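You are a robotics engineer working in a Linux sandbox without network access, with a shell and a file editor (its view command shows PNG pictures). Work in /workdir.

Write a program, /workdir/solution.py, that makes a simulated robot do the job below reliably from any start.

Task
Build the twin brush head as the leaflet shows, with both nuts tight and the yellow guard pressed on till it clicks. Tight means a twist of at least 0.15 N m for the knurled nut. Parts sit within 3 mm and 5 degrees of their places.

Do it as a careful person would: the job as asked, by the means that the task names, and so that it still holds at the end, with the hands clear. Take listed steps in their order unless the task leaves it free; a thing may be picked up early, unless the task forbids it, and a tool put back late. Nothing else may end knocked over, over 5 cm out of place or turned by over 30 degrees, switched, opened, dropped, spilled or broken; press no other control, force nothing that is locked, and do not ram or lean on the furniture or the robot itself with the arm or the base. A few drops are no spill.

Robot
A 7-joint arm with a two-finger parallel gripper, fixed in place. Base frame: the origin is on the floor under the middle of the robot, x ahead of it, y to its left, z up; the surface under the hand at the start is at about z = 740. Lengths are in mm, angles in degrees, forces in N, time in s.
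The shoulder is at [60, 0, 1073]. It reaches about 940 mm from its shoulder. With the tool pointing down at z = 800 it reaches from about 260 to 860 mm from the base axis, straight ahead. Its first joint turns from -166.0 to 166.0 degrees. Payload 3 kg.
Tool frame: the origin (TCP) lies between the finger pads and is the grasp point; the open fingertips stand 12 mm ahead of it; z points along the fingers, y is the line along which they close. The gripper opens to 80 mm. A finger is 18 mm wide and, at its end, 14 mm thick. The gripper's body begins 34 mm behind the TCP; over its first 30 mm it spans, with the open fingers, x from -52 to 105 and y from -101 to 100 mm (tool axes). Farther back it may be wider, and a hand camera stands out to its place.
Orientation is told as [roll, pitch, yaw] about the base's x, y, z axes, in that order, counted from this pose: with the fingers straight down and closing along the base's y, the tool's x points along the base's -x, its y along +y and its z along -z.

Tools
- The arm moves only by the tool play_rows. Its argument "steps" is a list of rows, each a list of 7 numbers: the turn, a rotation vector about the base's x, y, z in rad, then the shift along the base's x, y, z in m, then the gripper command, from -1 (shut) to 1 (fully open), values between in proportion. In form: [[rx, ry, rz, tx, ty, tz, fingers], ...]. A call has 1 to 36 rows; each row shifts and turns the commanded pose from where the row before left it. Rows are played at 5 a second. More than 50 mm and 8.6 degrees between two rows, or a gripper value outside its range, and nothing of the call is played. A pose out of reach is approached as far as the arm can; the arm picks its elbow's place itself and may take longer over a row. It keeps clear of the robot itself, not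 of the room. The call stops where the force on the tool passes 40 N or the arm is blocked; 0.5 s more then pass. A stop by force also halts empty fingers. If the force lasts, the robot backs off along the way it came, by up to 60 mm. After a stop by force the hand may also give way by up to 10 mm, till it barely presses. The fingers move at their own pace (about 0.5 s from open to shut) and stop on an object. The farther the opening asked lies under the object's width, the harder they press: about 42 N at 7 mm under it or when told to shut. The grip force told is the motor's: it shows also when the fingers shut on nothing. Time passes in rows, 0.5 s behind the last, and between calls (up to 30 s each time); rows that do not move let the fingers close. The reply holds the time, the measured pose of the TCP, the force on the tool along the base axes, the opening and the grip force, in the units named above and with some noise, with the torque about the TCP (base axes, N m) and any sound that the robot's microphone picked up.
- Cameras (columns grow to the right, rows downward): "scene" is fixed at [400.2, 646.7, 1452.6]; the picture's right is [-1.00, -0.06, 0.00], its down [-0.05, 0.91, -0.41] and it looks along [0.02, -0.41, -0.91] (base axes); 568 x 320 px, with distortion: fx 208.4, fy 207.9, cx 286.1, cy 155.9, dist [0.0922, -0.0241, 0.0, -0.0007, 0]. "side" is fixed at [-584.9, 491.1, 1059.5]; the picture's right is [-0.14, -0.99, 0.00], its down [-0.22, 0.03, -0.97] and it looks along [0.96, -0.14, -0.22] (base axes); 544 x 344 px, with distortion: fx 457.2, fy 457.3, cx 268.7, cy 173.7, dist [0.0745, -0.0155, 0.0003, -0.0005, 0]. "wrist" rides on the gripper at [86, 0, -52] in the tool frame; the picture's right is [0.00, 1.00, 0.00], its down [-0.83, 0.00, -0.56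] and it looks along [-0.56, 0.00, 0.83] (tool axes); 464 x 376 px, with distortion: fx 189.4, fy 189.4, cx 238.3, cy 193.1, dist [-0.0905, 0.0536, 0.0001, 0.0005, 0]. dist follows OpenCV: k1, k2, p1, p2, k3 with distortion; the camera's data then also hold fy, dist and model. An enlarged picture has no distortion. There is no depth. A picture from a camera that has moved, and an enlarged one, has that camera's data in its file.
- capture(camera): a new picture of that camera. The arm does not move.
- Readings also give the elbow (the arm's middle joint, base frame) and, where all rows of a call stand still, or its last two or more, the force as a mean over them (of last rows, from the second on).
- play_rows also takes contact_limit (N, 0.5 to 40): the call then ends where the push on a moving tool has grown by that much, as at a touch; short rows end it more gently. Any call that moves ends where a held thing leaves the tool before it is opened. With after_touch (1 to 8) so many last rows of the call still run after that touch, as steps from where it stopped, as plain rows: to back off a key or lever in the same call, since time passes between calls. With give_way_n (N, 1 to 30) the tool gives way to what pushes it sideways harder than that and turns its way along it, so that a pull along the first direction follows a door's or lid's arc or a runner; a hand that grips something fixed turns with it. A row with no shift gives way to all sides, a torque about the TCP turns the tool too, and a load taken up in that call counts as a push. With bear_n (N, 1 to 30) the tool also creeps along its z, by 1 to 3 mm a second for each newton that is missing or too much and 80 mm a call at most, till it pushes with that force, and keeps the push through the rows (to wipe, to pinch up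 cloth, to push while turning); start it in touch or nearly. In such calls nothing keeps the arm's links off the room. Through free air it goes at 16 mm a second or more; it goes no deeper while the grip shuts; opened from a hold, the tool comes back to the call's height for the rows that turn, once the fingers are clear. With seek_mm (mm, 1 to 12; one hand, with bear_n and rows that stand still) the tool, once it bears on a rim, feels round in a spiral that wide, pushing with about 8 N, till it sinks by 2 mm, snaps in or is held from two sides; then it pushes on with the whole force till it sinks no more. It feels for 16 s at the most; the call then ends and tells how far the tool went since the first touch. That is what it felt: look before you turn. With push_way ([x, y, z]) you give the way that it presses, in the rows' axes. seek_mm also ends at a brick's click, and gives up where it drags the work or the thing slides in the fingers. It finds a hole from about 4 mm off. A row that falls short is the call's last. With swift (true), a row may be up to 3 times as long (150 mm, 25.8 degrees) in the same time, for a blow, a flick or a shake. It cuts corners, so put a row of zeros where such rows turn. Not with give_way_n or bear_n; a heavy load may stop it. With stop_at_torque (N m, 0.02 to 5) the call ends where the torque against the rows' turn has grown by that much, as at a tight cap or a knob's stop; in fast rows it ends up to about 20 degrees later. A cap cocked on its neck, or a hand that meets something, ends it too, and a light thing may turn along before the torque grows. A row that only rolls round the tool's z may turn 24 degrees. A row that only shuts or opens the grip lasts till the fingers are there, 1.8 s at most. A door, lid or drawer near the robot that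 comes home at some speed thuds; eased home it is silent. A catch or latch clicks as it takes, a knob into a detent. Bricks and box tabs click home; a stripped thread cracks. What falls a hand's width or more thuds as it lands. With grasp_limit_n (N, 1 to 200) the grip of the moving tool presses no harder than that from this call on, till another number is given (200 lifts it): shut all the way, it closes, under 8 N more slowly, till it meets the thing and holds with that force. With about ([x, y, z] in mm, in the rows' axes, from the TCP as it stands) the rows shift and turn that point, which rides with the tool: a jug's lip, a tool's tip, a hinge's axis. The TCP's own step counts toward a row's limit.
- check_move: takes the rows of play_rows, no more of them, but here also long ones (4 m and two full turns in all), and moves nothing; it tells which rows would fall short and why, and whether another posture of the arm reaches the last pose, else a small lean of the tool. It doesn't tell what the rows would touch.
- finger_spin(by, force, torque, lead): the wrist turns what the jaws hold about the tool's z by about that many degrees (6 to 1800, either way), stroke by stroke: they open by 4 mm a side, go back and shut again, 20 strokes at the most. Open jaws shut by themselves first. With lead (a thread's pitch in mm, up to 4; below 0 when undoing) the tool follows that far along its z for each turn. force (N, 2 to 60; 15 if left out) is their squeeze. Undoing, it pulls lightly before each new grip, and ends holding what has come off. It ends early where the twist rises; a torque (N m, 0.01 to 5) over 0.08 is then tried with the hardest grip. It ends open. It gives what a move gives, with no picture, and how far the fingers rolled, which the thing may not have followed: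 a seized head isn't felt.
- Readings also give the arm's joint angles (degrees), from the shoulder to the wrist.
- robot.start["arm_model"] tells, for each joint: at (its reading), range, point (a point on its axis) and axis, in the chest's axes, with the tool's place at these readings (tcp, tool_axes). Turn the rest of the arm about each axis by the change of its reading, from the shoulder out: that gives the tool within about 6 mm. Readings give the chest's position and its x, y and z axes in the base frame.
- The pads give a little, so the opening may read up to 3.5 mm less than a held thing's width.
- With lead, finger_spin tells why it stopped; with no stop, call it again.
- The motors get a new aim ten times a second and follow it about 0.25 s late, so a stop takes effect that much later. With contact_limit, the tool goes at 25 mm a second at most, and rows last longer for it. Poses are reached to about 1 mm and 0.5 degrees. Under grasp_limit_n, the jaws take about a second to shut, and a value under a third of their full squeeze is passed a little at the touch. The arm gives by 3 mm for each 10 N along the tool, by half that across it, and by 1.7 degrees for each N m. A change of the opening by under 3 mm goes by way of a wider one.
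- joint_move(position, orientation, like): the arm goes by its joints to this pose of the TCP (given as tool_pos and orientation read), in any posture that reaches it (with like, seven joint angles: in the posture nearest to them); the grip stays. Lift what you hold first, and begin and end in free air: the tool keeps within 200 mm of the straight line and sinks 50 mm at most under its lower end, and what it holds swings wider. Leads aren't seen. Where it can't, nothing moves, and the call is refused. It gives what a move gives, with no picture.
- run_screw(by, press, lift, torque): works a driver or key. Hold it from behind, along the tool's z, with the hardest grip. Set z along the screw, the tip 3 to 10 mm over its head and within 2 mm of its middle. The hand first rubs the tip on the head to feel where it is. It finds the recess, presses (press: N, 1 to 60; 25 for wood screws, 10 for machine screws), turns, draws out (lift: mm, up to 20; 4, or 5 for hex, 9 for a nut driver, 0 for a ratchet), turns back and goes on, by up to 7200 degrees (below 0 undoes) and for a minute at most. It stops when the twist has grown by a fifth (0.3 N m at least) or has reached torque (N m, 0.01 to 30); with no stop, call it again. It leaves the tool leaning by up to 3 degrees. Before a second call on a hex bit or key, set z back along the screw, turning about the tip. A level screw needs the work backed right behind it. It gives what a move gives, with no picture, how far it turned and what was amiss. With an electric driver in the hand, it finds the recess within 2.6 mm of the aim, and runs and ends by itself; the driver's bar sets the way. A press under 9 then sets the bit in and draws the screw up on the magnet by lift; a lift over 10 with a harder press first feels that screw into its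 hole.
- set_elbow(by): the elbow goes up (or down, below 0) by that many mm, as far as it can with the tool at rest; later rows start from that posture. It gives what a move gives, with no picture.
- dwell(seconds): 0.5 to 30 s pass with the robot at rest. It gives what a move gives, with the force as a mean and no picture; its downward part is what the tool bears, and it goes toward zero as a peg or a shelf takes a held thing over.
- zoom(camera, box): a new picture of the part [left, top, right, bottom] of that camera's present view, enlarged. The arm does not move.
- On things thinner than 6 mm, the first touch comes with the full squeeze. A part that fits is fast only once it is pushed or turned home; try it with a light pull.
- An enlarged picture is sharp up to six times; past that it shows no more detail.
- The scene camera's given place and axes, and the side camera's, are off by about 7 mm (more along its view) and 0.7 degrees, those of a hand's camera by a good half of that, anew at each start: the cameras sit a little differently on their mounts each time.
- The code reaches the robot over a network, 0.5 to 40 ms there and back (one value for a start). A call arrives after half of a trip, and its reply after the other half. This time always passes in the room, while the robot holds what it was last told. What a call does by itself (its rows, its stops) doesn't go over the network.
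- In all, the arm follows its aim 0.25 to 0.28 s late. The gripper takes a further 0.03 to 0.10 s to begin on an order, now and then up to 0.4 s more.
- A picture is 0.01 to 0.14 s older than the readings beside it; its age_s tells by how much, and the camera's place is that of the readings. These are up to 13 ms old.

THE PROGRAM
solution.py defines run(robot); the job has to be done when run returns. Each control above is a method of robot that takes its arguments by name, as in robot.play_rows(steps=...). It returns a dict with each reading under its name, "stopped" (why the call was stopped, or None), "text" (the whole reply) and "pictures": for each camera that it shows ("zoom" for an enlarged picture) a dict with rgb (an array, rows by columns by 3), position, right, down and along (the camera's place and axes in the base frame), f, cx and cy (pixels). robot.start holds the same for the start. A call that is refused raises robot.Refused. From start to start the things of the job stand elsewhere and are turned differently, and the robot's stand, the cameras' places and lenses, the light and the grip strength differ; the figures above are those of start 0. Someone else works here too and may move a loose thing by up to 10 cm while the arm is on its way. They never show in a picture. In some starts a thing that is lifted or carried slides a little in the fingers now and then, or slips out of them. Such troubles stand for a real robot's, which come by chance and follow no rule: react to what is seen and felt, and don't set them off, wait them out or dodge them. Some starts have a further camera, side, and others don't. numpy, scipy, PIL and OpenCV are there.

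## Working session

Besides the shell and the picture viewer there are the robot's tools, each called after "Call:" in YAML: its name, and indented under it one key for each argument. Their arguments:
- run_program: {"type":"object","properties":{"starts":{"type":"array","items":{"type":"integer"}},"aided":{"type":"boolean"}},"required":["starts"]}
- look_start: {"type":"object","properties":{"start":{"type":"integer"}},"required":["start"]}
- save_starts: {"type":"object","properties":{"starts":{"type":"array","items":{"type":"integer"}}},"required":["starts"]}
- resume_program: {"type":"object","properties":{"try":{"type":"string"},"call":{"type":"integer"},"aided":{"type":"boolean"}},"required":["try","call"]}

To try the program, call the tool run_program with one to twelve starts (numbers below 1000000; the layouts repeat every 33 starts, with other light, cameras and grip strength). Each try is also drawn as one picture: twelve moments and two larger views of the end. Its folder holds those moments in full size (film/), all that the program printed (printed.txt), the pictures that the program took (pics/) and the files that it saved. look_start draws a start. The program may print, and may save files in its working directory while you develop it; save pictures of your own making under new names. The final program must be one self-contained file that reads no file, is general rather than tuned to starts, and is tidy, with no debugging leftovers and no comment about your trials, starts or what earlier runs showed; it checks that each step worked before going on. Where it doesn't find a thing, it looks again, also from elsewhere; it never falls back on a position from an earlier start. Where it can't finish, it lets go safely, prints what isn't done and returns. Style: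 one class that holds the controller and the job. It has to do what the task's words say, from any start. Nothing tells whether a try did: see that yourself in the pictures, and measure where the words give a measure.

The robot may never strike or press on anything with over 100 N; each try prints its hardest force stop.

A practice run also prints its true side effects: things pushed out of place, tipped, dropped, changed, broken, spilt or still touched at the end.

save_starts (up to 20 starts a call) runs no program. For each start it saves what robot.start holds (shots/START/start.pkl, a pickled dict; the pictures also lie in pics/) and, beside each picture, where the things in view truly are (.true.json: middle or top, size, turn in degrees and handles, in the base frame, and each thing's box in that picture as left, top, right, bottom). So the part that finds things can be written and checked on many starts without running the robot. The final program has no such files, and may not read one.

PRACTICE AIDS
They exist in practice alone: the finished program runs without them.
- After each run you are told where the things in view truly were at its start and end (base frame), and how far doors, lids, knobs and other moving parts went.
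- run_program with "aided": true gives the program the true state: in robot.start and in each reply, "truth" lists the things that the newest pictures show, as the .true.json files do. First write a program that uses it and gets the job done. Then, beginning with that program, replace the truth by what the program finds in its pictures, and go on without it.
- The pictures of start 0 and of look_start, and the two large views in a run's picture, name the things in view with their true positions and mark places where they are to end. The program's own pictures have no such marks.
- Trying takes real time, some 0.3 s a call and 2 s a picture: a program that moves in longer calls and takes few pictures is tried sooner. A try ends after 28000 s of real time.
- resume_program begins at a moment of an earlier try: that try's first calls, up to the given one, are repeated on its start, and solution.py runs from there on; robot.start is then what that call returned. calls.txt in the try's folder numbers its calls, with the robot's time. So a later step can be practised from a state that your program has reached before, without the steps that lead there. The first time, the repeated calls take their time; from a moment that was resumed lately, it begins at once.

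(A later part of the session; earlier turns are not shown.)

```bash
cd /workdir && bash mkfinal.sh && python3 tmp/chk.py; awk 'length>126' solution.py | wc -l; wc solution.py; cat mkfinal.sh
```

```text
undefined set()
unused {'__init__', 'build'}
undef names set()
unused globals set()
0
 1568 10713 91462 solution.py
cd /workdir; { cat src/[a-y]_*.py; printf '\n\ndef run(robot):\n    BrushHeadBuilder(robot).build()\n'; } > solution.py; python3 -m py_compile solution.py
```

```bash
cd /workdir && sed -n 1,420p solution.py
```

```text
"""Builds the twin brush head: wheels and collars on two hex spindles, two nuts, two rollers, the guard.

Lengths are in mm and angles in degrees. The 'kit frame' lies on the bench between the two spindles,
with x to the right and y to the rear as the leaflet shows the housing.
"""
from contextlib import suppress
from types import SimpleNamespace

import cv2
import numpy as np
from scipy.ndimage import gaussian_filter, gaussian_filter1d
from scipy.optimize import least_squares
from scipy.spatial import cKDTree
from scipy.spatial.distance import cdist
from scipy.spatial.transform import Rotation

# The robot.
SHOULDER = np.array([60.0, 0.0, 1073.0])
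FINGERS_DOWN = np.diag([-1.0, 1.0, -1.0])
UPPER_ARM, FOREARM, FOREARM_KINK = 326.6, 392.8, 12.1
WRIST_BACK, WRIST_ASIDE = 207.0, 88.0      # the wrist's centre, from the TCP
WRIST_NEAR, WRIST_FAR = 235.0, 708.0       # its easy distances from the shoulder
SWING_LIMIT = 40.0                         # of the third joint
YAW_RANGE = (-100.0, 195.0)                # the tool's yaw, from the bearing of the TCP
# The hand as boxes that reach back along the tool's z: from x, to x, from |y|, to |y|, front face.
FINGER = np.array([[-9, 9, 0, 14, 12], [-10.5, 10.5, 0, 25, -10]], float)
HAND = np.array([[-25, 25, 0, 104, -31], [-34, 34, 0, 104, -52], [-55, 0, 0, 22, -45], [0, 108, 0, 43, -39],
                 [-60, 60, 0, 60, -100]], float)
ARM = np.array([[0, 0, 62], [0, 85, 50], [90, 0, 58], [90, 75, 42], [200, 0, 62]], float)   # balls: back, left, radius
OPEN_FIELD = (0.18, 0.0, 0.84, 0.66)       # what the hand's camera sees past the fingers, in shares of its picture
BENCH_Z = 740.0
CARRY_Z = 160.0                            # the lowest point of hand or load, over the bench, on the way
CELL = 2.0                                 # of the maps in which parts are sought
SURE = 0.45                                # the score from which a part counts as found

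# The housing, in the kit frame.
BLOCKS = (((-67, -65, 0), (67, 57, 39.6)), ((-80, -67, 0), (80, 59, 6)))
DECK_Z, WASHER_Z, HEX_Z, STUD_Z = 39.6, 42.7, 125.0, 139.3
WASHER_RADIUS, STUD_TOP_RADIUS, PIN_TOP_RADIUS = 10.85, 3.05, 2.75
SPINDLES = np.array([[-24.5, 0.0], [24.5, 0.0]])
ROLLER_PINS, ROLLER_PIN_Z = np.array([[-17.0, -52.0], [17.0, -52.0]]), 76.0
GUARD_PINS, GUARD_PIN_Z = np.array([[-40.0, 47.5], [40.0, 47.5]]), 56.0
PIN_TOPS = np.r_[np.c_[ROLLER_PINS, [ROLLER_PIN_Z - 1] * 2], np.c_[GUARD_PINS, [GUARD_PIN_Z - 1] * 2]]

# The guard, from the bench between its two holes, with y toward its flange.
FLANGE_Z, FLANGE_HALF = 8.0, (52.0, 9.0)
PLATE_Y, PLATE_HALF, PLATE_Z, WING_Y = -10.5, 60.3, 95.4, -36.0
GUARD_GRIP_X = -8.0                        # here a finger has room beside the top wheel

# The loose parts: the height and radius of the face that is measured, the bore (of a hex bore: half the width across
# flats), the width between the jaws, the TCP's height over the part's foot when held, the profile (radius, height).
WHEEL = SimpleNamespace(height=14.0, face=11.23, bore=6.44, hexagon=True, width=57.0, hold=15.5,
                        profile=((6.9, 0), (11.2, 0), (28, 2), (28, 12), (11.2, 14), (6.9, 14)))
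PARTS = {
    "guard": SimpleNamespace(height=8.0, face=54.0, bore=4.4, hexagon=False, width=3.0, hold=95.0),
    "steel wheel": WHEEL, "brass wheel": WHEEL, "red wheel": WHEEL,
    "roller": SimpleNamespace(height=40.0, face=11.0, bore=4.4, hexagon=False, width=22.0, hold=39.0,
                              chamfers=(0.5, 0.5), profile=((4.7, 0), (11, 0), (11, 40), (4.7, 40))),
    "nut": SimpleNamespace(height=21.0, face=12.0, bore=4.27, hexagon=False, width=24.0, hold=20.0, chamfers=(0.5, 0.27),
                           profile=((4.5, 0), (10.5, 0), (10.5, 6.2), (12, 6.2), (12, 21), (4.5, 21))),
    "collar": SimpleNamespace(height=14.0, face=11.94, bore=6.44, hexagon=True, width=24.0, hold=15.5,
                              profile=((6.9, 0), (12, 0), (12, 14), (6.9, 14))),
}

# The leaflet leans back behind the housing. It gives the layers on the (left, right) spindle, from the bottom up.
LEAFLET_LEDGE, LEAFLET_SLOPE, LEAFLET_TOP = 18.0, 1.6, 230.0
LAYERS = [("steel wheel", "collar"), ("collar", "steel wheel"), ("brass wheel", "collar"),
          ("collar", "brass wheel"), ("red wheel", "collar"), ("collar", "red wheel")]
STACK_Z = WASHER_Z + WHEEL.height * len(LAYERS)
THREAD_PITCH, NUT_TORQUE, TIGHT, NUT_OPENING = 1.25, 0.3, 0.17, 36.0


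class BrushHeadBuilder:
    def __init__(self, robot):
        self.robot = robot
        self.reading = robot.start
        self.grip = 1.0
        self.sounds = ""
        self.chance = np.random.default_rng(0)
        self.lens = robot.start["pictures"]["wrist"]
        self.mount = (self.axes.T @ (self.lens["position"] - self.pos), self.axes.T @ self.camera_axes(self.lens))
        self.mount_error = np.zeros(6)
        self.cast = None                    # the colour cast of the hand's camera
        self.bench_z = BENCH_Z
        self.kit = None                     # the kit frame's x, y and yaw
        self.stock = []                     # the parts that stand ready on the bench
        self.held = None                    # the part in the hand, in the tool frame
        self.fitted = []                    # the places that are filled
        self.clutter = None                 # a map of what is on the bench and is no part of the job
        self.map_centre = None
        self.leaflet = np.zeros((0, 3))     # points on the leaflet
        self.litter = np.zeros((0, 3))      # points on whatever else is in the way
        self.room = np.zeros((0, 3))        # free spots: x, y and clear radius
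        self.awkward = []                   # spots at which the upright hand could not take a part
        self.tried = []                     # grips already used on parts that lay anyhow
        self.misses = 0                     # searches in a row that left a part missing
        self.upset = False                  # whether a part has gone astray since the last survey

    # ------------------------------------------------------------------ geometry

    @staticmethod
    def turn(axis, degrees):
        return Rotation.from_euler(axis, degrees, degrees=True).as_matrix()

    @staticmethod
    def heading(degrees):
        a = np.radians(degrees)
        return np.stack([np.cos(a), np.sin(a), np.zeros_like(a)], -1)

    @staticmethod
    def unit(vectors):
        return vectors / np.maximum(np.linalg.norm(vectors, axis=-1, keepdims=True), 1e-9)

    @staticmethod
    def bearing(point):
        return float(np.degrees(np.arctan2(point[1] - SHOULDER[1], point[0] - SHOULDER[0])))

    @staticmethod
    def radius(point):
        return float(np.hypot(point[0] - SHOULDER[0], point[1] - SHOULDER[1]))

    @staticmethod
    def yaw_of(axes):
        return float(np.degrees(np.arctan2(axes[1, 0], axes[0, 0])))

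    @staticmethod
    def nearest_yaw(yaw, wanted, period=360.0):
        return float(wanted + (yaw - wanted + period / 2) % period - period / 2)

    def ring(self, radius, z=0.0, centre=(0.0, 0.0), count=24):
        return np.array([*centre, z]) + radius * self.heading(np.arange(count) * 360.0 / count)

    def placed(self, pose, points):
        """Points of a thing that stands on the bench at pose (x, y, yaw), in the base frame."""
        return np.asarray(points, float) @ self.turn("z", pose[2]).T + [pose[0], pose[1], self.bench_z]

    def in_kit(self, points):
        return (np.asarray(points, float) - self.placed(self.kit, [0, 0, 0])) @ self.turn("z", self.kit[2])

    # ------------------------------------------------------------------ motion

    @property
    def pos(self):
        return np.array(self.reading["tool_pos"], float)

    @property
    def axes(self):
        return self.turn("xyz", self.reading["orientation"]) @ FINGERS_DOWN

    @property
    def yaw(self):
        """The tool's yaw, counted on past half a turn as the wrist is wound."""
        joints = self.reading["joint angles"]
        return self.nearest_yaw(self.reading["orientation"][2], joints[0] + joints[2] - joints[6])

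    def attitude(self, yaw, pitch=0.0):
        """The tool's axes; a pitch above 0 lifts the side of the camera."""
        return self.turn("z", yaw) @ self.turn("y", pitch) @ FINGERS_DOWN

    def lean_needed(self, point):
        """The least outward lean of the fingers (inward below 0) with which the arm reaches a point."""
        leans = np.array(sorted(range(-40, 41), key=abs), float)
        s, c = np.sin(np.radians(leans)), np.cos(np.radians(leans))
        span = np.hypot(self.radius(point) - WRIST_BACK * s - WRIST_ASIDE * c,
                        point[2] + WRIST_BACK * c - WRIST_ASIDE * s - SHOULDER[2])
        return leans[np.argmin(np.maximum(0, np.maximum(WRIST_NEAR - span, span - WRIST_FAR)))]

    def leaning(self, point, yaw):
        """The tool's axes at a yaw, leaning no more than the reach to the point demands."""
        sideways = self.heading(self.bearing(point) - 90)
        return Rotation.from_rotvec(np.radians(self.lean_needed(point)) * sideways).as_matrix() @ self.attitude(yaw)

    def play(self, rows, **options):
        for first in range(0, len(rows), 36):
            steps = [[float(v) for v in row] for row in rows[first:first + 36]]
            self.reading = self.robot.play_rows(steps=steps, **options)
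            self.sounds += str(self.reading.get("heard", ""))
            if self.reading["stopped"]:
                break
        return not self.reading["stopped"]

    def follow(self, poses, step=45.0, rest=0, **options):
        """Moves the tool through (point, axes) pairs; False if it was stopped or fell short."""
        rows, here, axes = [], self.pos, self.axes
        for point, goal in poses:
            shift = np.asarray(point, float) - here
            twist = Rotation.from_matrix(goal @ axes.T).as_rotvec()
            count = int(max(np.linalg.norm(shift) / step, np.degrees(np.linalg.norm(twist)) / 8.4)) + 1
            rows += [[*(twist / count), *(shift / count / 1000), self.grip]] * count
            here, axes = np.asarray(point, float), goal
        return self.play(rows + [[0, 0, 0, 0, 0, 0, self.grip]] * rest, **options) and np.linalg.norm(self.pos - here) < 8

    def shift(self, by, **options):
        return self.follow([(self.pos + by, self.axes)], **options)

    def safe_height(self):
        """The height of the TCP at which hand and load pass over the housing."""
        return self.bench_z + CARRY_Z + (self.held.depth if self.held else 15)

    def rise(self, extra=0.0, rest=0):
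        for step in (45, 20, 10, 5):
            height = self.safe_height() + extra - self.pos[2]
            if height < 6 or self.shift([0, 0, height], step=step, rest=rest) or not self.reading["stopped"]:
                return
        raise RuntimeError(f"the hand could not be lifted: {self.reading['stopped']}")

    def travel(self, point, yaw, pitch=None, rest=0):
        """Goes to a point in free air, round the robot's own axis and above the housing."""
        self.rise()
        first = np.array([self.radius(self.pos), self.bearing(self.pos), self.pos[2], self.yaw])
        last = np.array([self.radius(point), self.bearing(point), point[2], yaw])
        way = np.abs(last - first)
        length = np.linalg.norm([way[0], np.radians(way[1]) * max(first[0], last[0]), way[2]])
        count = int(max(length / 44, way[3] / 8)) + 1
        poses = []
        for share in np.linspace(0, 1, count + 1)[1:-1]:
            r, bearing, z, turned = first + share * (last - first)
            via = np.array([*(SHOULDER + r * self.heading(bearing))[:2], z])
            poses.append((via, self.leaning(via, turned)))
        poses.append((point, self.leaning(point, yaw) if pitch is None else self.attitude(yaw, pitch)))
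        self.follow(poses, rest=rest)
        if self.held and not self.gripping():
            return
        if self.reading["stopped"]:
            raise RuntimeError(f"the arm was stopped on its way: {self.reading['stopped']}")
        if abs(self.reading["joint angles"][2]) > SWING_LIMIT:
            self.square_up(rest)

    def square_up(self, rest):
        """Brings the elbow back into the plane through the tool; the tool dips as it does, so it goes up first."""
        point, axes = self.pos, self.axes
        self.rise(50)
        _, lift, swing, elbow, _, bend, roll = self.reading["joint angles"]
        like = [self.bearing(point), float(lift * np.cos(np.radians(swing))), 0, elbow, 0, bend, roll]
        with suppress(self.robot.Refused):
            self.reading = self.robot.joint_move(position=self.pos.tolist(), orientation=list(self.reading["orientation"]),
                                                 like=like)
        self.follow([(point, axes)], step=25, rest=rest)

    # ------------------------------------------------------------------ cameras

    @staticmethod
    def camera_axes(picture):
        u, _, vt = np.linalg.svd(np.array([picture["right"], picture["down"], picture["along"]], float).T)
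        return u @ vt

    def view_of(self, picture, on_hand=True):
        """A picture with its camera, and its colours as logarithms: a = red / green, b = green / blue."""
        rgb = np.asarray(picture["rgb"], np.float32)
        logs = np.log(cv2.GaussianBlur(rgb, (0, 0), 0.7) + 5)
        a, b, light = logs[..., 0] - logs[..., 1], logs[..., 1] - logs[..., 2], logs.mean(2)
        wood = (a > 0.1) & (a < 0.4) & (b > 0.2) & (b < 0.55) & (light > 3.9)
        cast = self.cast if on_hand else None
        if cast is None:
            cast = (np.median(a[wood]) - 0.19, np.median(b[wood]) - 0.27) if wood.mean() > 0.02 else (0.03, 0.06)
        view = SimpleNamespace(
            rgb=rgb, a=a - cast[0], b=b - cast[1], cast=cast,
            light=light - np.median(light[wood] if wood.mean() > 0.02 else light),
            focal=np.array([picture["f"], picture.get("fy", picture["f"])]),
            middle=np.array([picture["cx"], picture["cy"]]), dist=picture.get("dist"),
            told=(np.array(picture["position"], float), self.camera_axes(picture)))
        self.correct(view, self.mount_error if on_hand else np.zeros(6))
        return view

    @staticmethod
    def correct(view, error):
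        """Sets a view's camera to its told place plus an error of the mount (shift and turn, camera axes)."""
        place, axes = view.told
        view.place = place + axes @ error[:3]
        view.axes = axes @ Rotation.from_rotvec(np.radians(error[3:])).as_matrix()

    @staticmethod
    def project(view, points):
        local = (np.asarray(points, float) - view.place) @ view.axes
        flat = local[..., :2] / np.maximum(local[..., 2:], 1e-3)
        if view.dist is not None:
            k1, k2, p1, p2, k3 = view.dist
            x, y = flat[..., 0], flat[..., 1]
            r = x * x + y * y
            gain = np.where(r < 3, 1 + r * (k1 + r * (k2 + r * k3)), 10)
            flat = np.stack([x * gain + 2 * p1 * x * y + p2 * (r + 2 * x * x),
                             y * gain + 2 * p2 * x * y + p1 * (r + 2 * y * y)], -1)
        return view.middle + view.focal * flat

    def sample(self, view, image, points):
        """An image's values at a 2-D array of points in space; NaN outside the picture."""
        pixels = np.clip(self.project(view, points), -9, 9999).astype(np.float32)
        return cv2.remap(np.asarray(image, np.float32), pixels[..., 0], pixels[..., 1], cv2.INTER_LINEAR,
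                         borderMode=cv2.BORDER_CONSTANT, borderValue=(np.nan,) * 3)

    def grid(self, centre, half, cell, height):
        """Points of a level square over the bench; rows run along y and columns along x."""
        steps = np.arange(-round(half / cell), round(half / cell) + 1) * cell
        x, y = np.meshgrid(centre[0] + steps, centre[1] + steps)
        return np.stack([x, y, np.full_like(x, self.bench_z + height, dtype=float)], -1)

    def enlarged(self, box=OPEN_FIELD):
        """A picture from the hand's camera of a box given as shares of its width and height."""
        box = np.tile(self.lens["rgb"].shape[1::-1], 2) * np.asarray(box, float)
        return self.view_of(self.robot.zoom(camera="wrist", box=box.tolist())["pictures"]["zoom"])

    def look(self, points):
        """A picture from the hand's camera, enlarged on the given points."""
        lens = self.view_of(self.lens)
        lens.told = (self.pos + self.axes @ self.mount[0], self.axes @ self.mount[1])
        self.correct(lens, self.mount_error)
        shares = np.clip(self.project(lens, points) / lens.rgb.shape[1::-1], 0, 1)
        half = np.maximum(np.ptp(shares, axis=0) / 2, 1 / 12)
        middle = np.clip((shares.min(0) + shares.max(0)) / 2, half, 1 - half)
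        return self.enlarged([*(middle - half), *(middle + half)])

    def look_round(self, spot, span, height):
        """Pictures of a spot on the bench from up to four sides, taken with the hand empty."""
        views, self.grip = [], 1.0
        for turn in (-80, 10, 100, 190):
            yaw = self.bearing(spot) + turn
            point = spot - 40 * self.heading(yaw)
            point = SHOULDER + np.clip(self.radius(point), 330, 770) * self.heading(self.bearing(point))
            if (spot - point) @ self.heading(yaw) > -25:
                self.travel([*point[:2], self.bench_z + 215], yaw, rest=3)
                views.append(self.look(np.vstack([self.ring(span, self.bench_z + 15, spot[:2]),
                                                  self.ring(span / 2, self.bench_z + height, spot[:2])])))
        return views

    @staticmethod
    def ramp(values, low, high):
        return np.clip((values - low) / (high - low), 0, 1)

    def green(self, view):
        return self.ramp(view.a, -0.05, -0.14) * self.ramp(view.b, -0.02, 0.06)

    def grey(self, view):
        return self.ramp(np.hypot(view.a + 0.02, view.b + 0.04), 0.24, 0.14)

    def red(self, view):
        return self.ramp(view.a, 0.4, 0.55) * self.ramp(view.b, 0.4, 0.25)

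    def yellow(self, view):
        return self.ramp(view.b, 0.38, 0.52) * self.ramp(view.a, 0.55, 0.42)

    def deep_yellow(self, view):
        return self.yellow(view) * self.ramp(view.b, 0.9, 1.15)

    def bare(self, view):
        """Where a picture shows the wooden bench or the blue table beside it."""
        wood = self.ramp(np.hypot(view.a - 0.19, (view.b - 0.27) / 1.5), 0.11, 0.06)
        blue = self.ramp(np.hypot(view.a + 0.2, view.b + 0.18), 0.11, 0.06)
        return np.maximum(wood, blue) * self.ramp(view.light, -0.9, -0.65)

    def seen(self, views, colour, points):
        """What each view shows of a colour at a 2-D array of points, masked where they are out of sight."""
        return np.ma.masked_invalid([self.sample(view, colour(view), points) for view in views])

    def match(self, views, probes, centre, reach, cell, yaws):
        """The pose (x, y, yaw) at which probes (colour, points, weight) score best, and that score."""
        span = max(np.linalg.norm(points[:, :2], axis=1).max() for _, points, _ in probes)
        inner, margin = round(reach / cell), int(span / cell) + 2
        size, layers = 2 * inner + 1, []
        for colour, points, weight in probes:
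            for z in np.unique(points[:, 2]):
                layer = self.seen(views, colour, self.grid(centre, (inner + margin) * cell, cell, z)).mean(0).filled(0)
                layers.append((layer * weight / len(points), points[points[:, 2] == z]))
        best = (None, -np.inf)
        for yaw in yaws:
            score, turn = np.zeros((size, size), np.float32), self.turn("z", yaw)
            for layer, points in layers:
                for column, row, _ in np.rint(points @ turn.T / cell).astype(int) + margin:
                    score += layer[row:row + size, column:column + size]
            row, column = np.unravel_index(score.argmax(), score.shape)
            if score.max() > best[1]:
                best = (np.array([centre[0] + (column - inner) * cell, centre[1] + (row - inner) * cell, yaw]),
                        float(score.max()))
        return best

    # ------------------------------------------------------------------ the housing

    def green_patches(self, view):
        """Middles of green patches within reach that are about as large as the housing, likeliest first."""
        points = self.grid((400, 0), 850, 5, 35)
        mask = (self.sample(view, self.green(view), points) > 0.5).astype(np.uint8)
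        _, labels, stats, _ = cv2.connectedComponentsWithStats(cv2.morphologyEx(mask, cv2.MORPH_CLOSE, np.ones((5, 5))))
        patches = [(abs(np.log(area * 25 / 18000)), points[labels == label].mean(0))
                   for label, area in enumerate(stats[:, 4]) if label and 4000 < area * 25 < 45000]
        return [middle for _, middle in sorted(patches, key=lambda patch: patch[0])
                if 300 < self.radius(middle) < 820 and abs(self.bearing(middle)) < 110]

    def housing_pose(self, views, near, reach, yaws):
        deck = np.array([[x, y, DECK_Z] for x in range(-62, 63, 31) for y in (-60, -30, 25, 53)], float)
        around = np.array([[x, y, 10] for x in range(-60, 61, 30) for y in (-80, 74)]
                          + [[x, y, 10] for x in (-88, 88) for y in range(-50, 51, 25)], float)
        washers = np.vstack([self.ring(9, WASHER_Z, xy, 12) for xy in SPINDLES])
        tips = np.r_[PIN_TOPS, np.c_[SPINDLES, [STUD_Z] * 2]]
        probes = [(self.green, deck, 1.0), (self.green, around, -0.7), (self.grey, tips, 0.7),
                  (self.grey, washers, 0.0 if self.fitted else 1.0)]
        pose, _ = self.match(views, probes, near, reach, 2, yaws)
        return self.match(views, probes, pose, 4, 0.5, pose[2] + np.arange(-4, 4.1, 0.5))

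    def find_housing(self):
        def views():
            for name, picture in self.robot.start["pictures"].items():
                yield self.view_of(picture, name == "wrist")
            for bearing in (0, 50, -50):
                self.travel([*(SHOULDER + 450 * self.heading(bearing))[:2], self.bench_z + 320], bearing)
                yield self.enlarged((0, 0, 1, 1))

        for view in views():
            for near in self.green_patches(view):
                bearing = self.bearing(near)
                self.travel([*(near - 10 * self.heading(bearing))[:2], self.bench_z + 260], bearing, rest=1)
                close = self.look(self.ring(150, near[2], near[:2]))
                pose, score = self.housing_pose([close], near, 70, np.arange(0, 360, 3))
                if score > 1.5:
                    self.kit, self.cast = pose, close.cast
                    return
        raise RuntimeError("the green housing was not found")

    def edges(self, view, image, points, normals, tangents, reach, falling=True):
        """Finds the edge in an image near each point of an outline, within reach to either side of it.

        Gives a function of the points' assumed places that tells their distances from those edges, in mm,
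```

```bash
cd /workdir && sed -n 420,820p solution.py
```

```text
        Gives a function of the points' assumed places that tells their distances from those edges, in mm,
        and the edges' strengths. With 'falling', only a drop along the normal counts as an edge.
        """
        pixels = self.project(view, points)
        across = (self.project(view, points + 0.1 * tangents) - pixels) @ [[0, 1], [-1, 0]]
        across *= (np.sign(np.sum(across * (self.project(view, points + 0.1 * normals) - pixels), 1))
                   / np.linalg.norm(across, axis=1))[:, None]
        pixel_size = (points - view.place) @ view.axes[:, 2] / view.focal[0]
        span = max(reach / np.median(pixel_size), 1.5)
        blur = max(1.0, span / 12)
        steps = np.arange(-span - 3 * blur, span + 3 * blur, blur / 2)
        lines = (pixels[:, None] + steps[:, None] * across[:, None]).astype(np.float32)
        profile = cv2.remap(np.asarray(image, np.float32), lines[..., 0], lines[..., 1], cv2.INTER_LINEAR,
                            borderMode=cv2.BORDER_CONSTANT, borderValue=(np.nan,) * 3)
        slope = 5 * gaussian_filter1d(profile, 2, axis=1, order=1, mode="nearest")
        slope = np.nan_to_num(-slope if falling else np.linalg.norm(np.atleast_3d(slope), axis=2))
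        peak = np.argmax(slope * np.where(np.abs(steps) < span, 1 - 0.5 * (steps / span) ** 2, 0), 1)
        peak, rows = np.clip(peak, 2, len(steps) - 3), np.arange(len(points))
        peak += np.argmax([slope[rows, peak + k] for k in (-1, 0, 1)], 0) - 1
        before, top, after = (slope[rows, peak + k] for k in (-1, 0, 1))
        shift = steps[peak] + blur / 4 * (before - after) / np.minimum(before - 2 * top + after, -1e-9)
        strength = np.where((top >= before) & (top >= after), np.maximum(top, 0), 0)
        shift = np.where(strength > 0, shift, 0)
        return (lambda places: (np.sum((self.project(view, places) - pixels) * across, 1) - shift) * pixel_size), strength

    def clear_of_spindles(self, view, points, pose):
        """Which points the camera sees past the spindles and their wheels, with the housing at a pose."""
        sight = view.place - points
        sight = (sight * ((self.bench_z + STUD_Z - points[:, 2]) / sight[:, 2])[:, None])[:, :2]
        clear = np.ones(len(points), bool)
        for xy in SPINDLES:
            offset = self.placed(pose, [*xy, 0])[:2] - points[:, :2]
            share = np.clip(np.sum(offset * sight, 1) / np.maximum(np.sum(sight ** 2, 1), 1e-6), 0, 1)
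            clear &= np.linalg.norm(share[:, None] * sight - offset, axis=1) > (WHEEL.width / 2 if self.fitted else 8.5)
        return clear

    def washers_in(self, view):
        """The pixels at which a view shows the middles of the two washers, sought widely round their assumed places."""
        washers, around = (np.vstack([self.ring(radius, WASHER_Z, xy) for xy in SPINDLES]) for radius in (9, 14))
        probes = [(self.grey, washers, 1.0), (self.grey, around, -0.5), (self.green, around, 0.5)]
        pose, _ = self.match([view], probes, self.kit, 45, 1, self.kit[2] + np.arange(-6, 6.1, 1.5))
        return self.project(view, self.placed(pose, np.c_[SPINDLES, [WASHER_Z] * 2]))

    def fit_housing(self, views):
        """Fits the housing's pose, the bench's height and the camera's mount to the washers and stud tops."""
        def adopt(x):
            self.kit, self.bench_z, self.mount_error = x[:3], x[3], x[4:]
            for view in views:
                self.correct(view, self.mount_error)

        def rough_misfit(x):
            adopt(x)
            middles = self.placed(self.kit, np.c_[SPINDLES, [WASHER_Z] * 2])
            gaps = [(self.project(view, middles) - pixels) / view.focal * ((middles - view.place) @ view.axes[:, 2:])
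                    for view, pixels in zip(views, sighted)]
            return np.r_[np.ravel(gaps), (x[3] - BENCH_Z) * 0.5, x[4:7] * 0.08, x[7:] * 0.8]

        def misfit(x):
            adopt(x)
            return np.concatenate([gap(self.placed(self.kit, points))[good] for gap, points, good in found]
                                  + [[(x[3] - BENCH_Z) * 0.3], x[4:7] * 0.02, x[7:] * 0.2])

        spokes = np.vstack([self.ring(1, count=36)] * 2)
        washers = np.vstack([self.ring(WASHER_RADIUS, WASHER_Z, xy, 36) for xy in SPINDLES])
        studs = np.vstack([self.ring(STUD_TOP_RADIUS, STUD_Z, xy, 36) for xy in SPINDLES])
        sighted = [self.washers_in(view) for view in views]
        x = least_squares(rough_misfit, np.r_[self.kit, self.bench_z, self.mount_error], loss="soft_l1").x
        for reach in (4, 2, 1.5, 1, 0.7):
            adopt(x)
            found, normals = [], spokes @ self.turn("z", self.kit[2]).T
            tangents = np.cross([0, 0, 1], normals)
            for view in views:
                points = self.placed(self.kit, washers)
                gap, strength = self.edges(view, view.rgb[..., 0] / 150, points, normals, tangents, reach)
                found.append((gap, washers, (strength > 0.05) & self.clear_of_spindles(view, points, self.kit)))
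                if reach <= 2:
                    colours = np.dstack([2 * view.a, 2 * view.b, view.light])
                    gap, strength = self.edges(view, colours, self.placed(self.kit, studs), normals, tangents,
                                               reach, falling=False)
                    found.append((gap, studs, strength > 0.08))
            x = least_squares(misfit, x, loss="cauchy", f_scale=reach / 6, max_nfev=15).x
        return np.sum(np.abs(misfit(x)) < 0.25) / (len(views) * (len(washers) + len(studs)))

    def calibrate(self):
        """Looks at the housing from all round, which tells its place and how the camera sits on the hand."""
        for nudge in (0, 20):
            middle = self.placed(self.kit, [0, 0, 0])
            corners = self.placed(self.kit, [[x, y, z] for x in (-42, 42) for y in (-18, 18) for z in (DECK_Z, STUD_Z + 8)])
            views = []
            for turned, pitch, back in ((-75, 0, 0), (-20, -22, 25), (15, 0, -50), (60, 28, -30),
                                        (105, 0, 10), (150, -22, 0), (185, 10, -10)):
                yaw = self.bearing(middle) + turned - nudge
                self.travel(middle - back * self.heading(yaw) + [0, 0, 195], yaw, pitch, rest=5)
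                views.append(self.look(corners))
            if self.fit_housing(views) > 0.4:
                return
            self.bench_z, self.mount_error = BENCH_Z, np.zeros(6)
            self.find_housing()
        raise RuntimeError("the housing could not be measured")

    def fit_pins(self, views, pose):
        """Fits the housing's pose to the tops of its bare pins. Gives it, and the share of them that are seen there."""
        def misfit(x):
            return np.concatenate([gap(self.placed(x, rims)) * good for gap, good in found])

        tops = PIN_TOPS[sum(place.kind == "roller" for place in self.fitted):]
        rims = np.vstack([self.ring(PIN_TOP_RADIUS, z, xy) for *xy, z in tops])
        for reach in (2.5, 1.5, 1, 0.7):
            found, points = [], self.placed(pose, rims)
            normals = self.unit(points - self.placed(pose, np.repeat(tops, 24, 0)))
            for view in views:
                gap, strength = self.edges(view, view.light, points, normals, np.cross([0, 0, 1], normals), reach)
                found.append((gap, (strength > 0.08) & self.clear_of_spindles(view, points, pose)))
            pose = least_squares(misfit, pose, loss="cauchy", f_scale=reach / 3, max_nfev=15).x
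        close = [good & (np.abs(gap(self.placed(pose, rims))) < 0.4) for gap, good in found]
        return pose, np.mean(np.reshape(close, (len(views), len(tops), -1)).mean(2).sum(0) > 0.6)

    def track_housing(self):
        """Measures the housing anew, since it stands loose and a mishap may have shifted it."""
        for _ in range(2):
            views = self.look_round(self.placed(self.kit, [0, 0, 0]), 118, 160)
            rough, _ = self.housing_pose(views, self.kit, 100, self.kit[2] + np.arange(-30, 31, 3))
            pose, seen = self.fit_pins(views, rough)
            moved = np.abs(pose - self.kit).max()
            if moved > 0.8 and (seen > 0.7 or moved > 15 and self.fit_pins(views, self.kit)[1] < 0.5):
                self.kit = pose
            if moved < 15:
                return

    # ------------------------------------------------------------------ measuring a part

    def outline(self, kind, sight=(0.0, 0.0, 1.0)):
        """Points and normals of the edges of a part's face, as seen from a direction; a hex bore has a flat toward x."""
        part = PARTS[kind]
        spokes = self.ring(1, count=48)
        if kind == "guard":
            x, y = FLANGE_HALF
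            holes = [part.bore * spokes[::2] + [pin, 0, 0] for pin in GUARD_PINS[:, 0]]
            rim = ([[along, y, 0] for along in np.linspace(3 - x, x - 3, 32)]
                   + [[end, across, 0] for end in (-x, x) for across in np.linspace(5 - y, y - 2, 8)])
            outward = np.repeat([[0, 1, 0], [-1, 0, 0], [1, 0, 0]], (32, 8, 8), 0)
            return np.vstack([*holes, rim]), np.vstack([spokes[::2], spokes[::2], outward])
        if part.hexagon:
            normals = np.repeat(self.ring(1, count=6), 8, 0)
            bore = part.bore * normals + np.tile(np.linspace(-2.8, 2.8, 8), 6)[:, None] * np.cross([0, 0, 1], normals)
            return np.vstack([part.face * spokes, bore]), np.vstack([spokes, normals])
        slant, (outer, inner) = (spokes @ sight / sight[2])[:, None], part.chamfers
        rim = np.where(np.abs(slant + 0.3) < 0.7, part.face * spokes - [0, 0, outer], (part.face - outer) * spokes)
        bore = np.where(slant < 1, part.bore * spokes - [0, 0, inner], (part.bore + inner) * spokes)
        return np.vstack([rim, bore]), np.vstack([spokes, spokes])

    def fit_face(self, view, kind, middle, axes, reach, slack):
        """Fits a part's top face to a picture, from a guess of its middle and axes that is good to 'reach'.

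        'slack' is how far the height (mm) and the tilts about the guess's x and y (degrees) may be off.
        Gives the middle, the axes and which points of the outline were seen there.
        """
        points, normals = self.outline(kind, (view.place - middle) @ axes)
        logs = np.log(view.rgb + 8)

        cell, span = 0.25, PARTS[kind].face + 1
        plane = self.grid((0, 0), reach + span, cell, -self.bench_z) @ axes.T + middle
        flat = cv2.GaussianBlur(self.sample(view, logs, plane), (0, 0), 1.5)
        down, right = np.nan_to_num(np.gradient(flat, axis=(0, 1)))
        margin, best = round(span / cell), (-1, None)
        size = len(flat) - 2 * margin
        spins = range(-30, 30, 5) if PARTS[kind].hexagon else np.arange(-5, 5.1, 0.5) if kind == "guard" else (0,)
        for spin in spins:
            score, turn = np.zeros((size, size)), self.turn("z", spin)
            for (column, row, _), normal in zip(np.rint(points @ turn.T / cell).astype(int) + margin, normals @ turn.T):
                window = np.s_[row:row + size, column:column + size]
                score += np.sqrt(np.linalg.norm(right[window] * normal[0] + down[window] * normal[1], axis=2))
            row, column = np.unravel_index(score.argmax(), score.shape)
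            if score.max() > best[0]:
                best = (score.max(), np.array([(column - size // 2) * cell, (row - size // 2) * cell, 0, 0, 0, spin]))

        def pose(x):
            return middle + axes @ x[:3], axes @ self.turn("xy", x[3:5]) @ self.turn("z", x[5])

        def misfit(x):
            centre, turned = pose(x)
            gaps = near / 3 * np.arctan(gap(centre + points @ turned.T)[good] / (near / 3))
            return np.r_[gaps, 0.3 * x[2:5] / slack, x[5] * (len(spins) == 1)]

        x = best[1]
        for near in (1.0, 0.7, 0.4, 0.3):
            centre, turned = pose(x)
            outward = normals @ turned.T
            gap, strength = self.edges(view, logs, centre + points @ turned.T, outward,
                                       np.cross(turned[:, 2], outward), near, falling=False)
            good = strength > 0.05
            x = least_squares(misfit, x, max_nfev=20).x
        good[good] = np.abs(misfit(x)[:-4]) < 0.1
        return *pose(x), good

    def measure(self, kind, middle, axes, reach, slack=(0.3, 0.3, 0.3), share=0.45):
        """Looks closely at a part's face where it is thought to be; None unless a share of its outline is seen."""
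        outline = self.outline(kind)[0]
        view = self.look(middle + np.vstack([outline + offset for offset in self.ring(reach + 4, count=8)]) @ axes.T)
        middle, axes, seen = self.fit_face(view, kind, middle, axes, reach, np.array(slack))
        return SimpleNamespace(middle=middle, axes=axes, seen=seen, view=view) if seen.mean() > share else None

    # ------------------------------------------------------------------ the bench

    def likeness(self, view, kind, points):
        """For each cell of a grid on the bench, how much a view looks as if such a part stood there (0 to 1)."""
        part, grey = PARTS[kind], self.grey(view)
        paint = {"steel wheel": grey * self.ramp(view.light, -0.5, -0.25),
                 "brass wheel": self.yellow(view),
                 "red wheel": self.red(view),
                 "collar": grey * self.ramp(view.light, 0.15, -0.25),
                 "nut": grey * self.ramp(view.light, -0.4, -0.05),
                 "roller": grey * self.ramp(view.light, 0.0, 0.25)}[kind]
        layers = self.sample(view, np.dstack([paint, grey, view.light, self.bare(view)]), points + [0, 0, part.height])
        paint, grey, light, bare = np.moveaxis(np.nan_to_num(layers), 2, 0)
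        away = np.hypot(*self.grid((0, 0), part.width / 2 + 8, CELL, 0)[..., :2].T)

        def band(layer, inner, outer):
            kernel = ((away >= inner) & (away <= outer)).astype(np.float32)
            return cv2.filter2D(np.ascontiguousarray(layer), -1, kernel / kernel.sum())

        face = (part.bore + 1.3, part.face - 0.7)
        alone = band(bare, part.width / 2 + 3, part.width / 2 + 8)
        score = ((self.ramp(alone, 0.35, 0.8) if kind in ("collar", "nut") else self.ramp(alone, 0.1, 0.5))
                 * self.ramp(band(light, *face) - band(light, 0, part.bore - 1), 0.0, 0.3 if kind == "collar" else 0.7))
        if "wheel" in kind:
            return (score * band(paint, 14, 20.5) ** 2 * band(grey, *face)
                    * self.ramp(band(light, 14, 20.5) - band(light, 23.5, 27), 0.0, 0.2))
        return score * band(paint, *face) ** 2 * (1 - 0.3 * band(paint, part.face + 1.5, part.face + 4.5))

    def look_down_on(self, target):
        """A wide picture of the bench round a point, from as nearly above it as the arm reaches."""
        bearing = self.bearing(target)
        distance = np.clip(self.radius(target) + 55, 420, 700)
        pitch = 16 - np.degrees(np.arctan2(min(self.radius(target), 850) + 68 - distance, 320))
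        point = SHOULDER + distance * self.heading(bearing)
        self.travel([point[0], point[1], self.bench_z + 255], bearing, float(np.clip(pitch, -12, 25)), rest=2)
        return self.enlarged()

    def parts_in(self, views, points):
        """The round parts that two or more views agree on, those with the most support from all views first."""
        found, parts = [], []
        for kind in list(PARTS)[1:]:
            scores = np.sort([self.likeness(view, kind, points) for view in views], 0)
            score = np.sqrt(np.maximum(scores[-1] * scores[-2], 0))
            peaks = (score > 0.2) & (score == cv2.dilate(score, np.ones((11, 11))))
            found += [SimpleNamespace(kind=kind, pose=np.array([x, y, 0]), score=value, support=support)
                      for value, support, (x, y, _) in zip(score[peaks], scores.sum(0)[peaks], points[peaks])]
        for part in sorted(found, key=lambda part: -part.support):
            if all(np.linalg.norm(part.pose - other.pose) > (PARTS[part.kind].width + PARTS[other.kind].width) / 2 - 4
                   for other in parts):
                parts.append(part)
        return parts

    def guard_points(self):
        """Points on the guard's plate, wings and flange."""
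        wall = ([[x, PLATE_Y] for x in np.linspace(-PLATE_HALF, PLATE_HALF, 9)]
                + [[x, y] for x in (-PLATE_HALF, PLATE_HALF) for y in (WING_Y + 12, WING_Y + 1.5)])
        return np.array([[*xy, z] for xy in wall for z in (FLANGE_Z - 2, 50, PLATE_Z - 2)]
                        + [[x, FLANGE_HALF[1] - 1.5, FLANGE_Z - 2] for x in np.linspace(-50, 50, 9)])

    def guard_pose(self, views, near, reach):
        probes = [(self.yellow, self.guard_points(), 1.0)]
        pose, _ = self.match(views, probes, near, reach, 2, np.arange(0, 360, 3))
        return self.match(views, probes, pose, 5, 1, pose[2] + np.arange(-4, 4.1, 1))

    def guard_in(self, views, points):
        points = points[::2, ::2] + [0, 0, 50]
        seen = self.seen(views, self.deep_yellow, points)
        heap = cv2.GaussianBlur(seen.min(0).filled(0) * np.minimum(seen.count(0), 2), (0, 0), 6)
        pose, score = self.guard_pose(views, points[np.unravel_index(heap.argmax(), heap.shape)], 90)
        return [SimpleNamespace(kind="guard", pose=pose, score=max(self.ramp(score, 0.9, 1.0), 0.4))] if score > 0.4 else []

    def needed(self, kind):
        return sum(place.kind == kind for place in self.places()[len(self.fitted):])

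    def missing(self):
        return [kind for kind in PARTS if sum(part.kind == kind for part in self.stock) < self.needed(kind)]

    @staticmethod
    def extent(kind):
        return 70.0 if kind == "guard" else PARTS[kind].width / 2

    def covered(self, points, parts, margin):
        """Which points lie over the housing or over one of some parts."""
        over = np.all(np.abs(self.in_kit(points)[..., :2] - [0, -4]) < np.array([80, 63]) + margin, -1)
        for part in parts:
            plan = cKDTree(self.placed(part.pose, self.body(part.kind))[:, :2])
            over |= np.isfinite(plan.query(points[..., :2], distance_upper_bound=margin + 12 * (part.kind == "guard"))[0])
        return over

    def within_easy_reach(self, xy):
        return abs(self.lean_needed([*xy[:2], self.bench_z + WHEEL.hold])) <= 6

    def leaflet_in(self, points, things):
        """Points on the slope of the leaflet, taken to be the largest thing behind the housing."""
        cells = self.in_kit(points)
        _, labels, stats, _ = cv2.connectedComponentsWithStats((things & (cells[..., 1] > 140)).astype(np.uint8))
        if stats[1:, 4].max(initial=0) < 500:
            return np.zeros((0, 3))
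        cells = cells[labels == 1 + stats[1:, 4].argmax()]
        foot = np.percentile(cells[:, 1], 1)
        left, right = np.percentile(cells[cells[:, 1] < foot + 40, 0], (0.5, 99.5))
        sheet = self.filled((left, 0, 0), (right, 0, LEAFLET_TOP), 8)
        sheet[:, 1] = foot + LEAFLET_LEDGE + sheet[:, 2] / LEAFLET_SLOPE
        return self.placed(self.kit, sheet)

    def survey(self):
        """Looks the bench over and keeps in the stock the parts that stand where they stood.

        Notes what else is on the bench and where there is room. Gives the spots that deserve a closer look.
        """
        nudge = 60 * self.heading(np.array(137.0 * self.misses))[:2] * (self.misses > 0)
        self.upset, origin = False, self.pos
        columns = range(-340, 500, 195)
        targets = [(x, y) for y, way in ((-200, 1), (-45, -1), (110, 1)) for x in columns[::way]]
        views = [self.look_down_on(self.placed(self.kit, [*(nudge + target), 0])) for target in targets]
        if self.clutter is None:
            self.map_centre = self.placed(self.kit, [40, -75, 0])
        points = self.grid(self.map_centre, 620, CELL, 0)
        found = self.guard_in(views, points) + [part for part in self.parts_in(views, points)
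                                                if np.abs(self.in_kit(part.pose)[:2]).max() > 70]
        points, cell = points[::2, ::2], 2 * CELL
        low, high = (self.seen(views, self.bare, points + [0, 0, z]) for z in (11, 50))
        things = (low.max(0).filled(0) < 0.5) | (low.count(0) < 2)
        if self.clutter is None:
            chosen = [part for kind in PARTS for part in [p for p in found if p.kind == kind][:self.needed(kind)]]
            self.clutter = cv2.dilate((things & ~self.covered(points, chosen, 10)).astype(np.uint8), np.ones((3, 3))) > 0
            self.leaflet = self.leaflet_in(points, things & ~self.covered(points, chosen, 10) & (low.count(0) > 1))
            self.stock = [part for part in chosen if part.score > SURE]
        self.stock = [part for part in found if (part.score > SURE or part.kind != "guard") and any(
            old.kind == part.kind and np.linalg.norm((old.pose - part.pose)[:2]) < 6 for old in self.stock)]

        known = self.covered(points, self.stock, 8)
        depth = self.in_kit(points)[..., 1]
        others = things & ~known & (depth > np.percentile(depth[~things], 1))
        tall = others & (high.max(0).filled(1) < 0.5) & (high.count(0) > 1)
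        tall &= np.isinf(cKDTree(self.leaflet[:, :2]).query(points[..., :2], distance_upper_bound=LEAFLET_LEDGE + 15)[0])
        self.litter = np.vstack([points[others & (low.count(0) > 1)] + [0, 0, 12]]
                                + [points[::2, ::2][tall[::2, ::2]] + [0, 0, z] for z in (40, 70)])
        clear = cv2.distanceTransform((~things | known).astype(np.uint8), cv2.DIST_L2, 5) * cell
        self.room = np.dstack([points[..., :2], clear])[::4, ::4][clear[::4, ::4] > 25]
        return self.doubtful_spots(found, points, cell, others & ~self.clutter & (low.count(0) > 1), origin)

    def doubtful_spots(self, found, points, cell, new, origin):
        """Where a missing part may be: at finds that are not in the stock, at what is new in the map, on the housing."""
        unchanged = cKDTree(points[self.clutter][:, :2])
        doubts = [(part.score, self.placed(part.pose, [0, 0, 0])) for part in found
                  if all(part is not other for other in self.stock)
                  and (part.score > SURE or unchanged.query(part.pose[:2])[0] > cell)]
        new = cv2.morphologyEx(new.astype(np.uint8), cv2.MORPH_OPEN, np.ones((2, 2)))
        _, labels, stats, _ = cv2.connectedComponentsWithStats(new)
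        doubts += [(min(area * cell ** 2 / 400, 0.6), points[labels == label].mean(0))
                   for label, area in enumerate(stats[:, 4]) if label]
        doubts.append((0.35, self.placed(self.kit, [0, 0, 0])))
        spots = []
        for _, spot in sorted(doubts, key=lambda doubt: np.linalg.norm((doubt[1] - origin)[:2]) / 1000 - doubt[0]):
            if 220 < self.radius(spot) < 900 and all(np.linalg.norm(spot - other) > 25 for other in spots):
                spots.append(spot)
        return spots

    # ------------------------------------------------------------------ what is in the way

    @staticmethod
    def filled(low, high, spacing=5.0):
        """Points that fill a box."""
        steps = [np.linspace(a, b, int(np.ceil((b - a) / spacing)) + 1) for a, b in zip(low, high)]
        return np.stack(np.meshgrid(*steps), -1).reshape(-1, 3)

    def drum(self, radius, bottom, top, centre=(0.0, 0.0)):
        """Points that fill an upright cylinder."""
        return np.vstack([self.ring(r, z, centre, int(1.4 * r) + 3) for r in np.arange(radius, 0, -5.0)
                          for z in np.linspace(bottom, top, int((top - bottom) / 5) + 2)])

    def body(self, kind):
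        """Points that fill a part, from its foot."""
        if kind != "guard":
            return self.drum(PARTS[kind].width / 2, 0, PARTS[kind].height)
        x, y = FLANGE_HALF
        return np.vstack([self.filled((-PLATE_HALF, PLATE_Y, 0), (PLATE_HALF, PLATE_Y, PLATE_Z)),
                          self.filled((-x, -y, 0), (x, y, FLANGE_Z))]
                         + [self.filled((end, WING_Y, 0), (end, PLATE_Y, PLATE_Z)) for end in (-PLATE_HALF, PLATE_HALF)])

    def solids(self):
        """Points that fill the housing, what is fitted to it, the leaflet and the parts of the stock."""
        kit = ([self.filled(*block) for block in BLOCKS]
               + [self.drum(7, DECK_Z, HEX_Z, xy) for xy in SPINDLES] + [self.drum(4, HEX_Z, STUD_Z, xy) for xy in SPINDLES]
               + [self.drum(4, DECK_Z, ROLLER_PIN_Z, xy) for xy in ROLLER_PINS]
               + [self.drum(4, DECK_Z, GUARD_PIN_Z, xy) for xy in GUARD_PINS]
               + [self.body(place.kind) + [*place.xy, place.seat] for place in self.fitted])
        return np.vstack([self.placed(self.kit, np.vstack(kit)), self.leaflet]
                         + [self.placed(part.pose, self.body(part.kind)) for part in self.stock])

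    def arm_for(self, point, axes):
        """The middles of the balls that stand for wrist and forearm at a pose of the tool; None if it is out of reach."""
        ahead, hub = axes[:, 2], point - WRIST_BACK * axes[:, 2]
        left = side = self.heading(self.bearing(hub) + 90)
        for _ in range(3):
            wrist = hub - WRIST_ASIDE * np.cross(ahead, side)
            span, line = np.linalg.norm(wrist - SHOULDER), self.unit(wrist - SHOULDER)
            bend = (np.arccos(min((span ** 2 + FOREARM ** 2 - UPPER_ARM ** 2) / (2 * span * FOREARM), 1))
```

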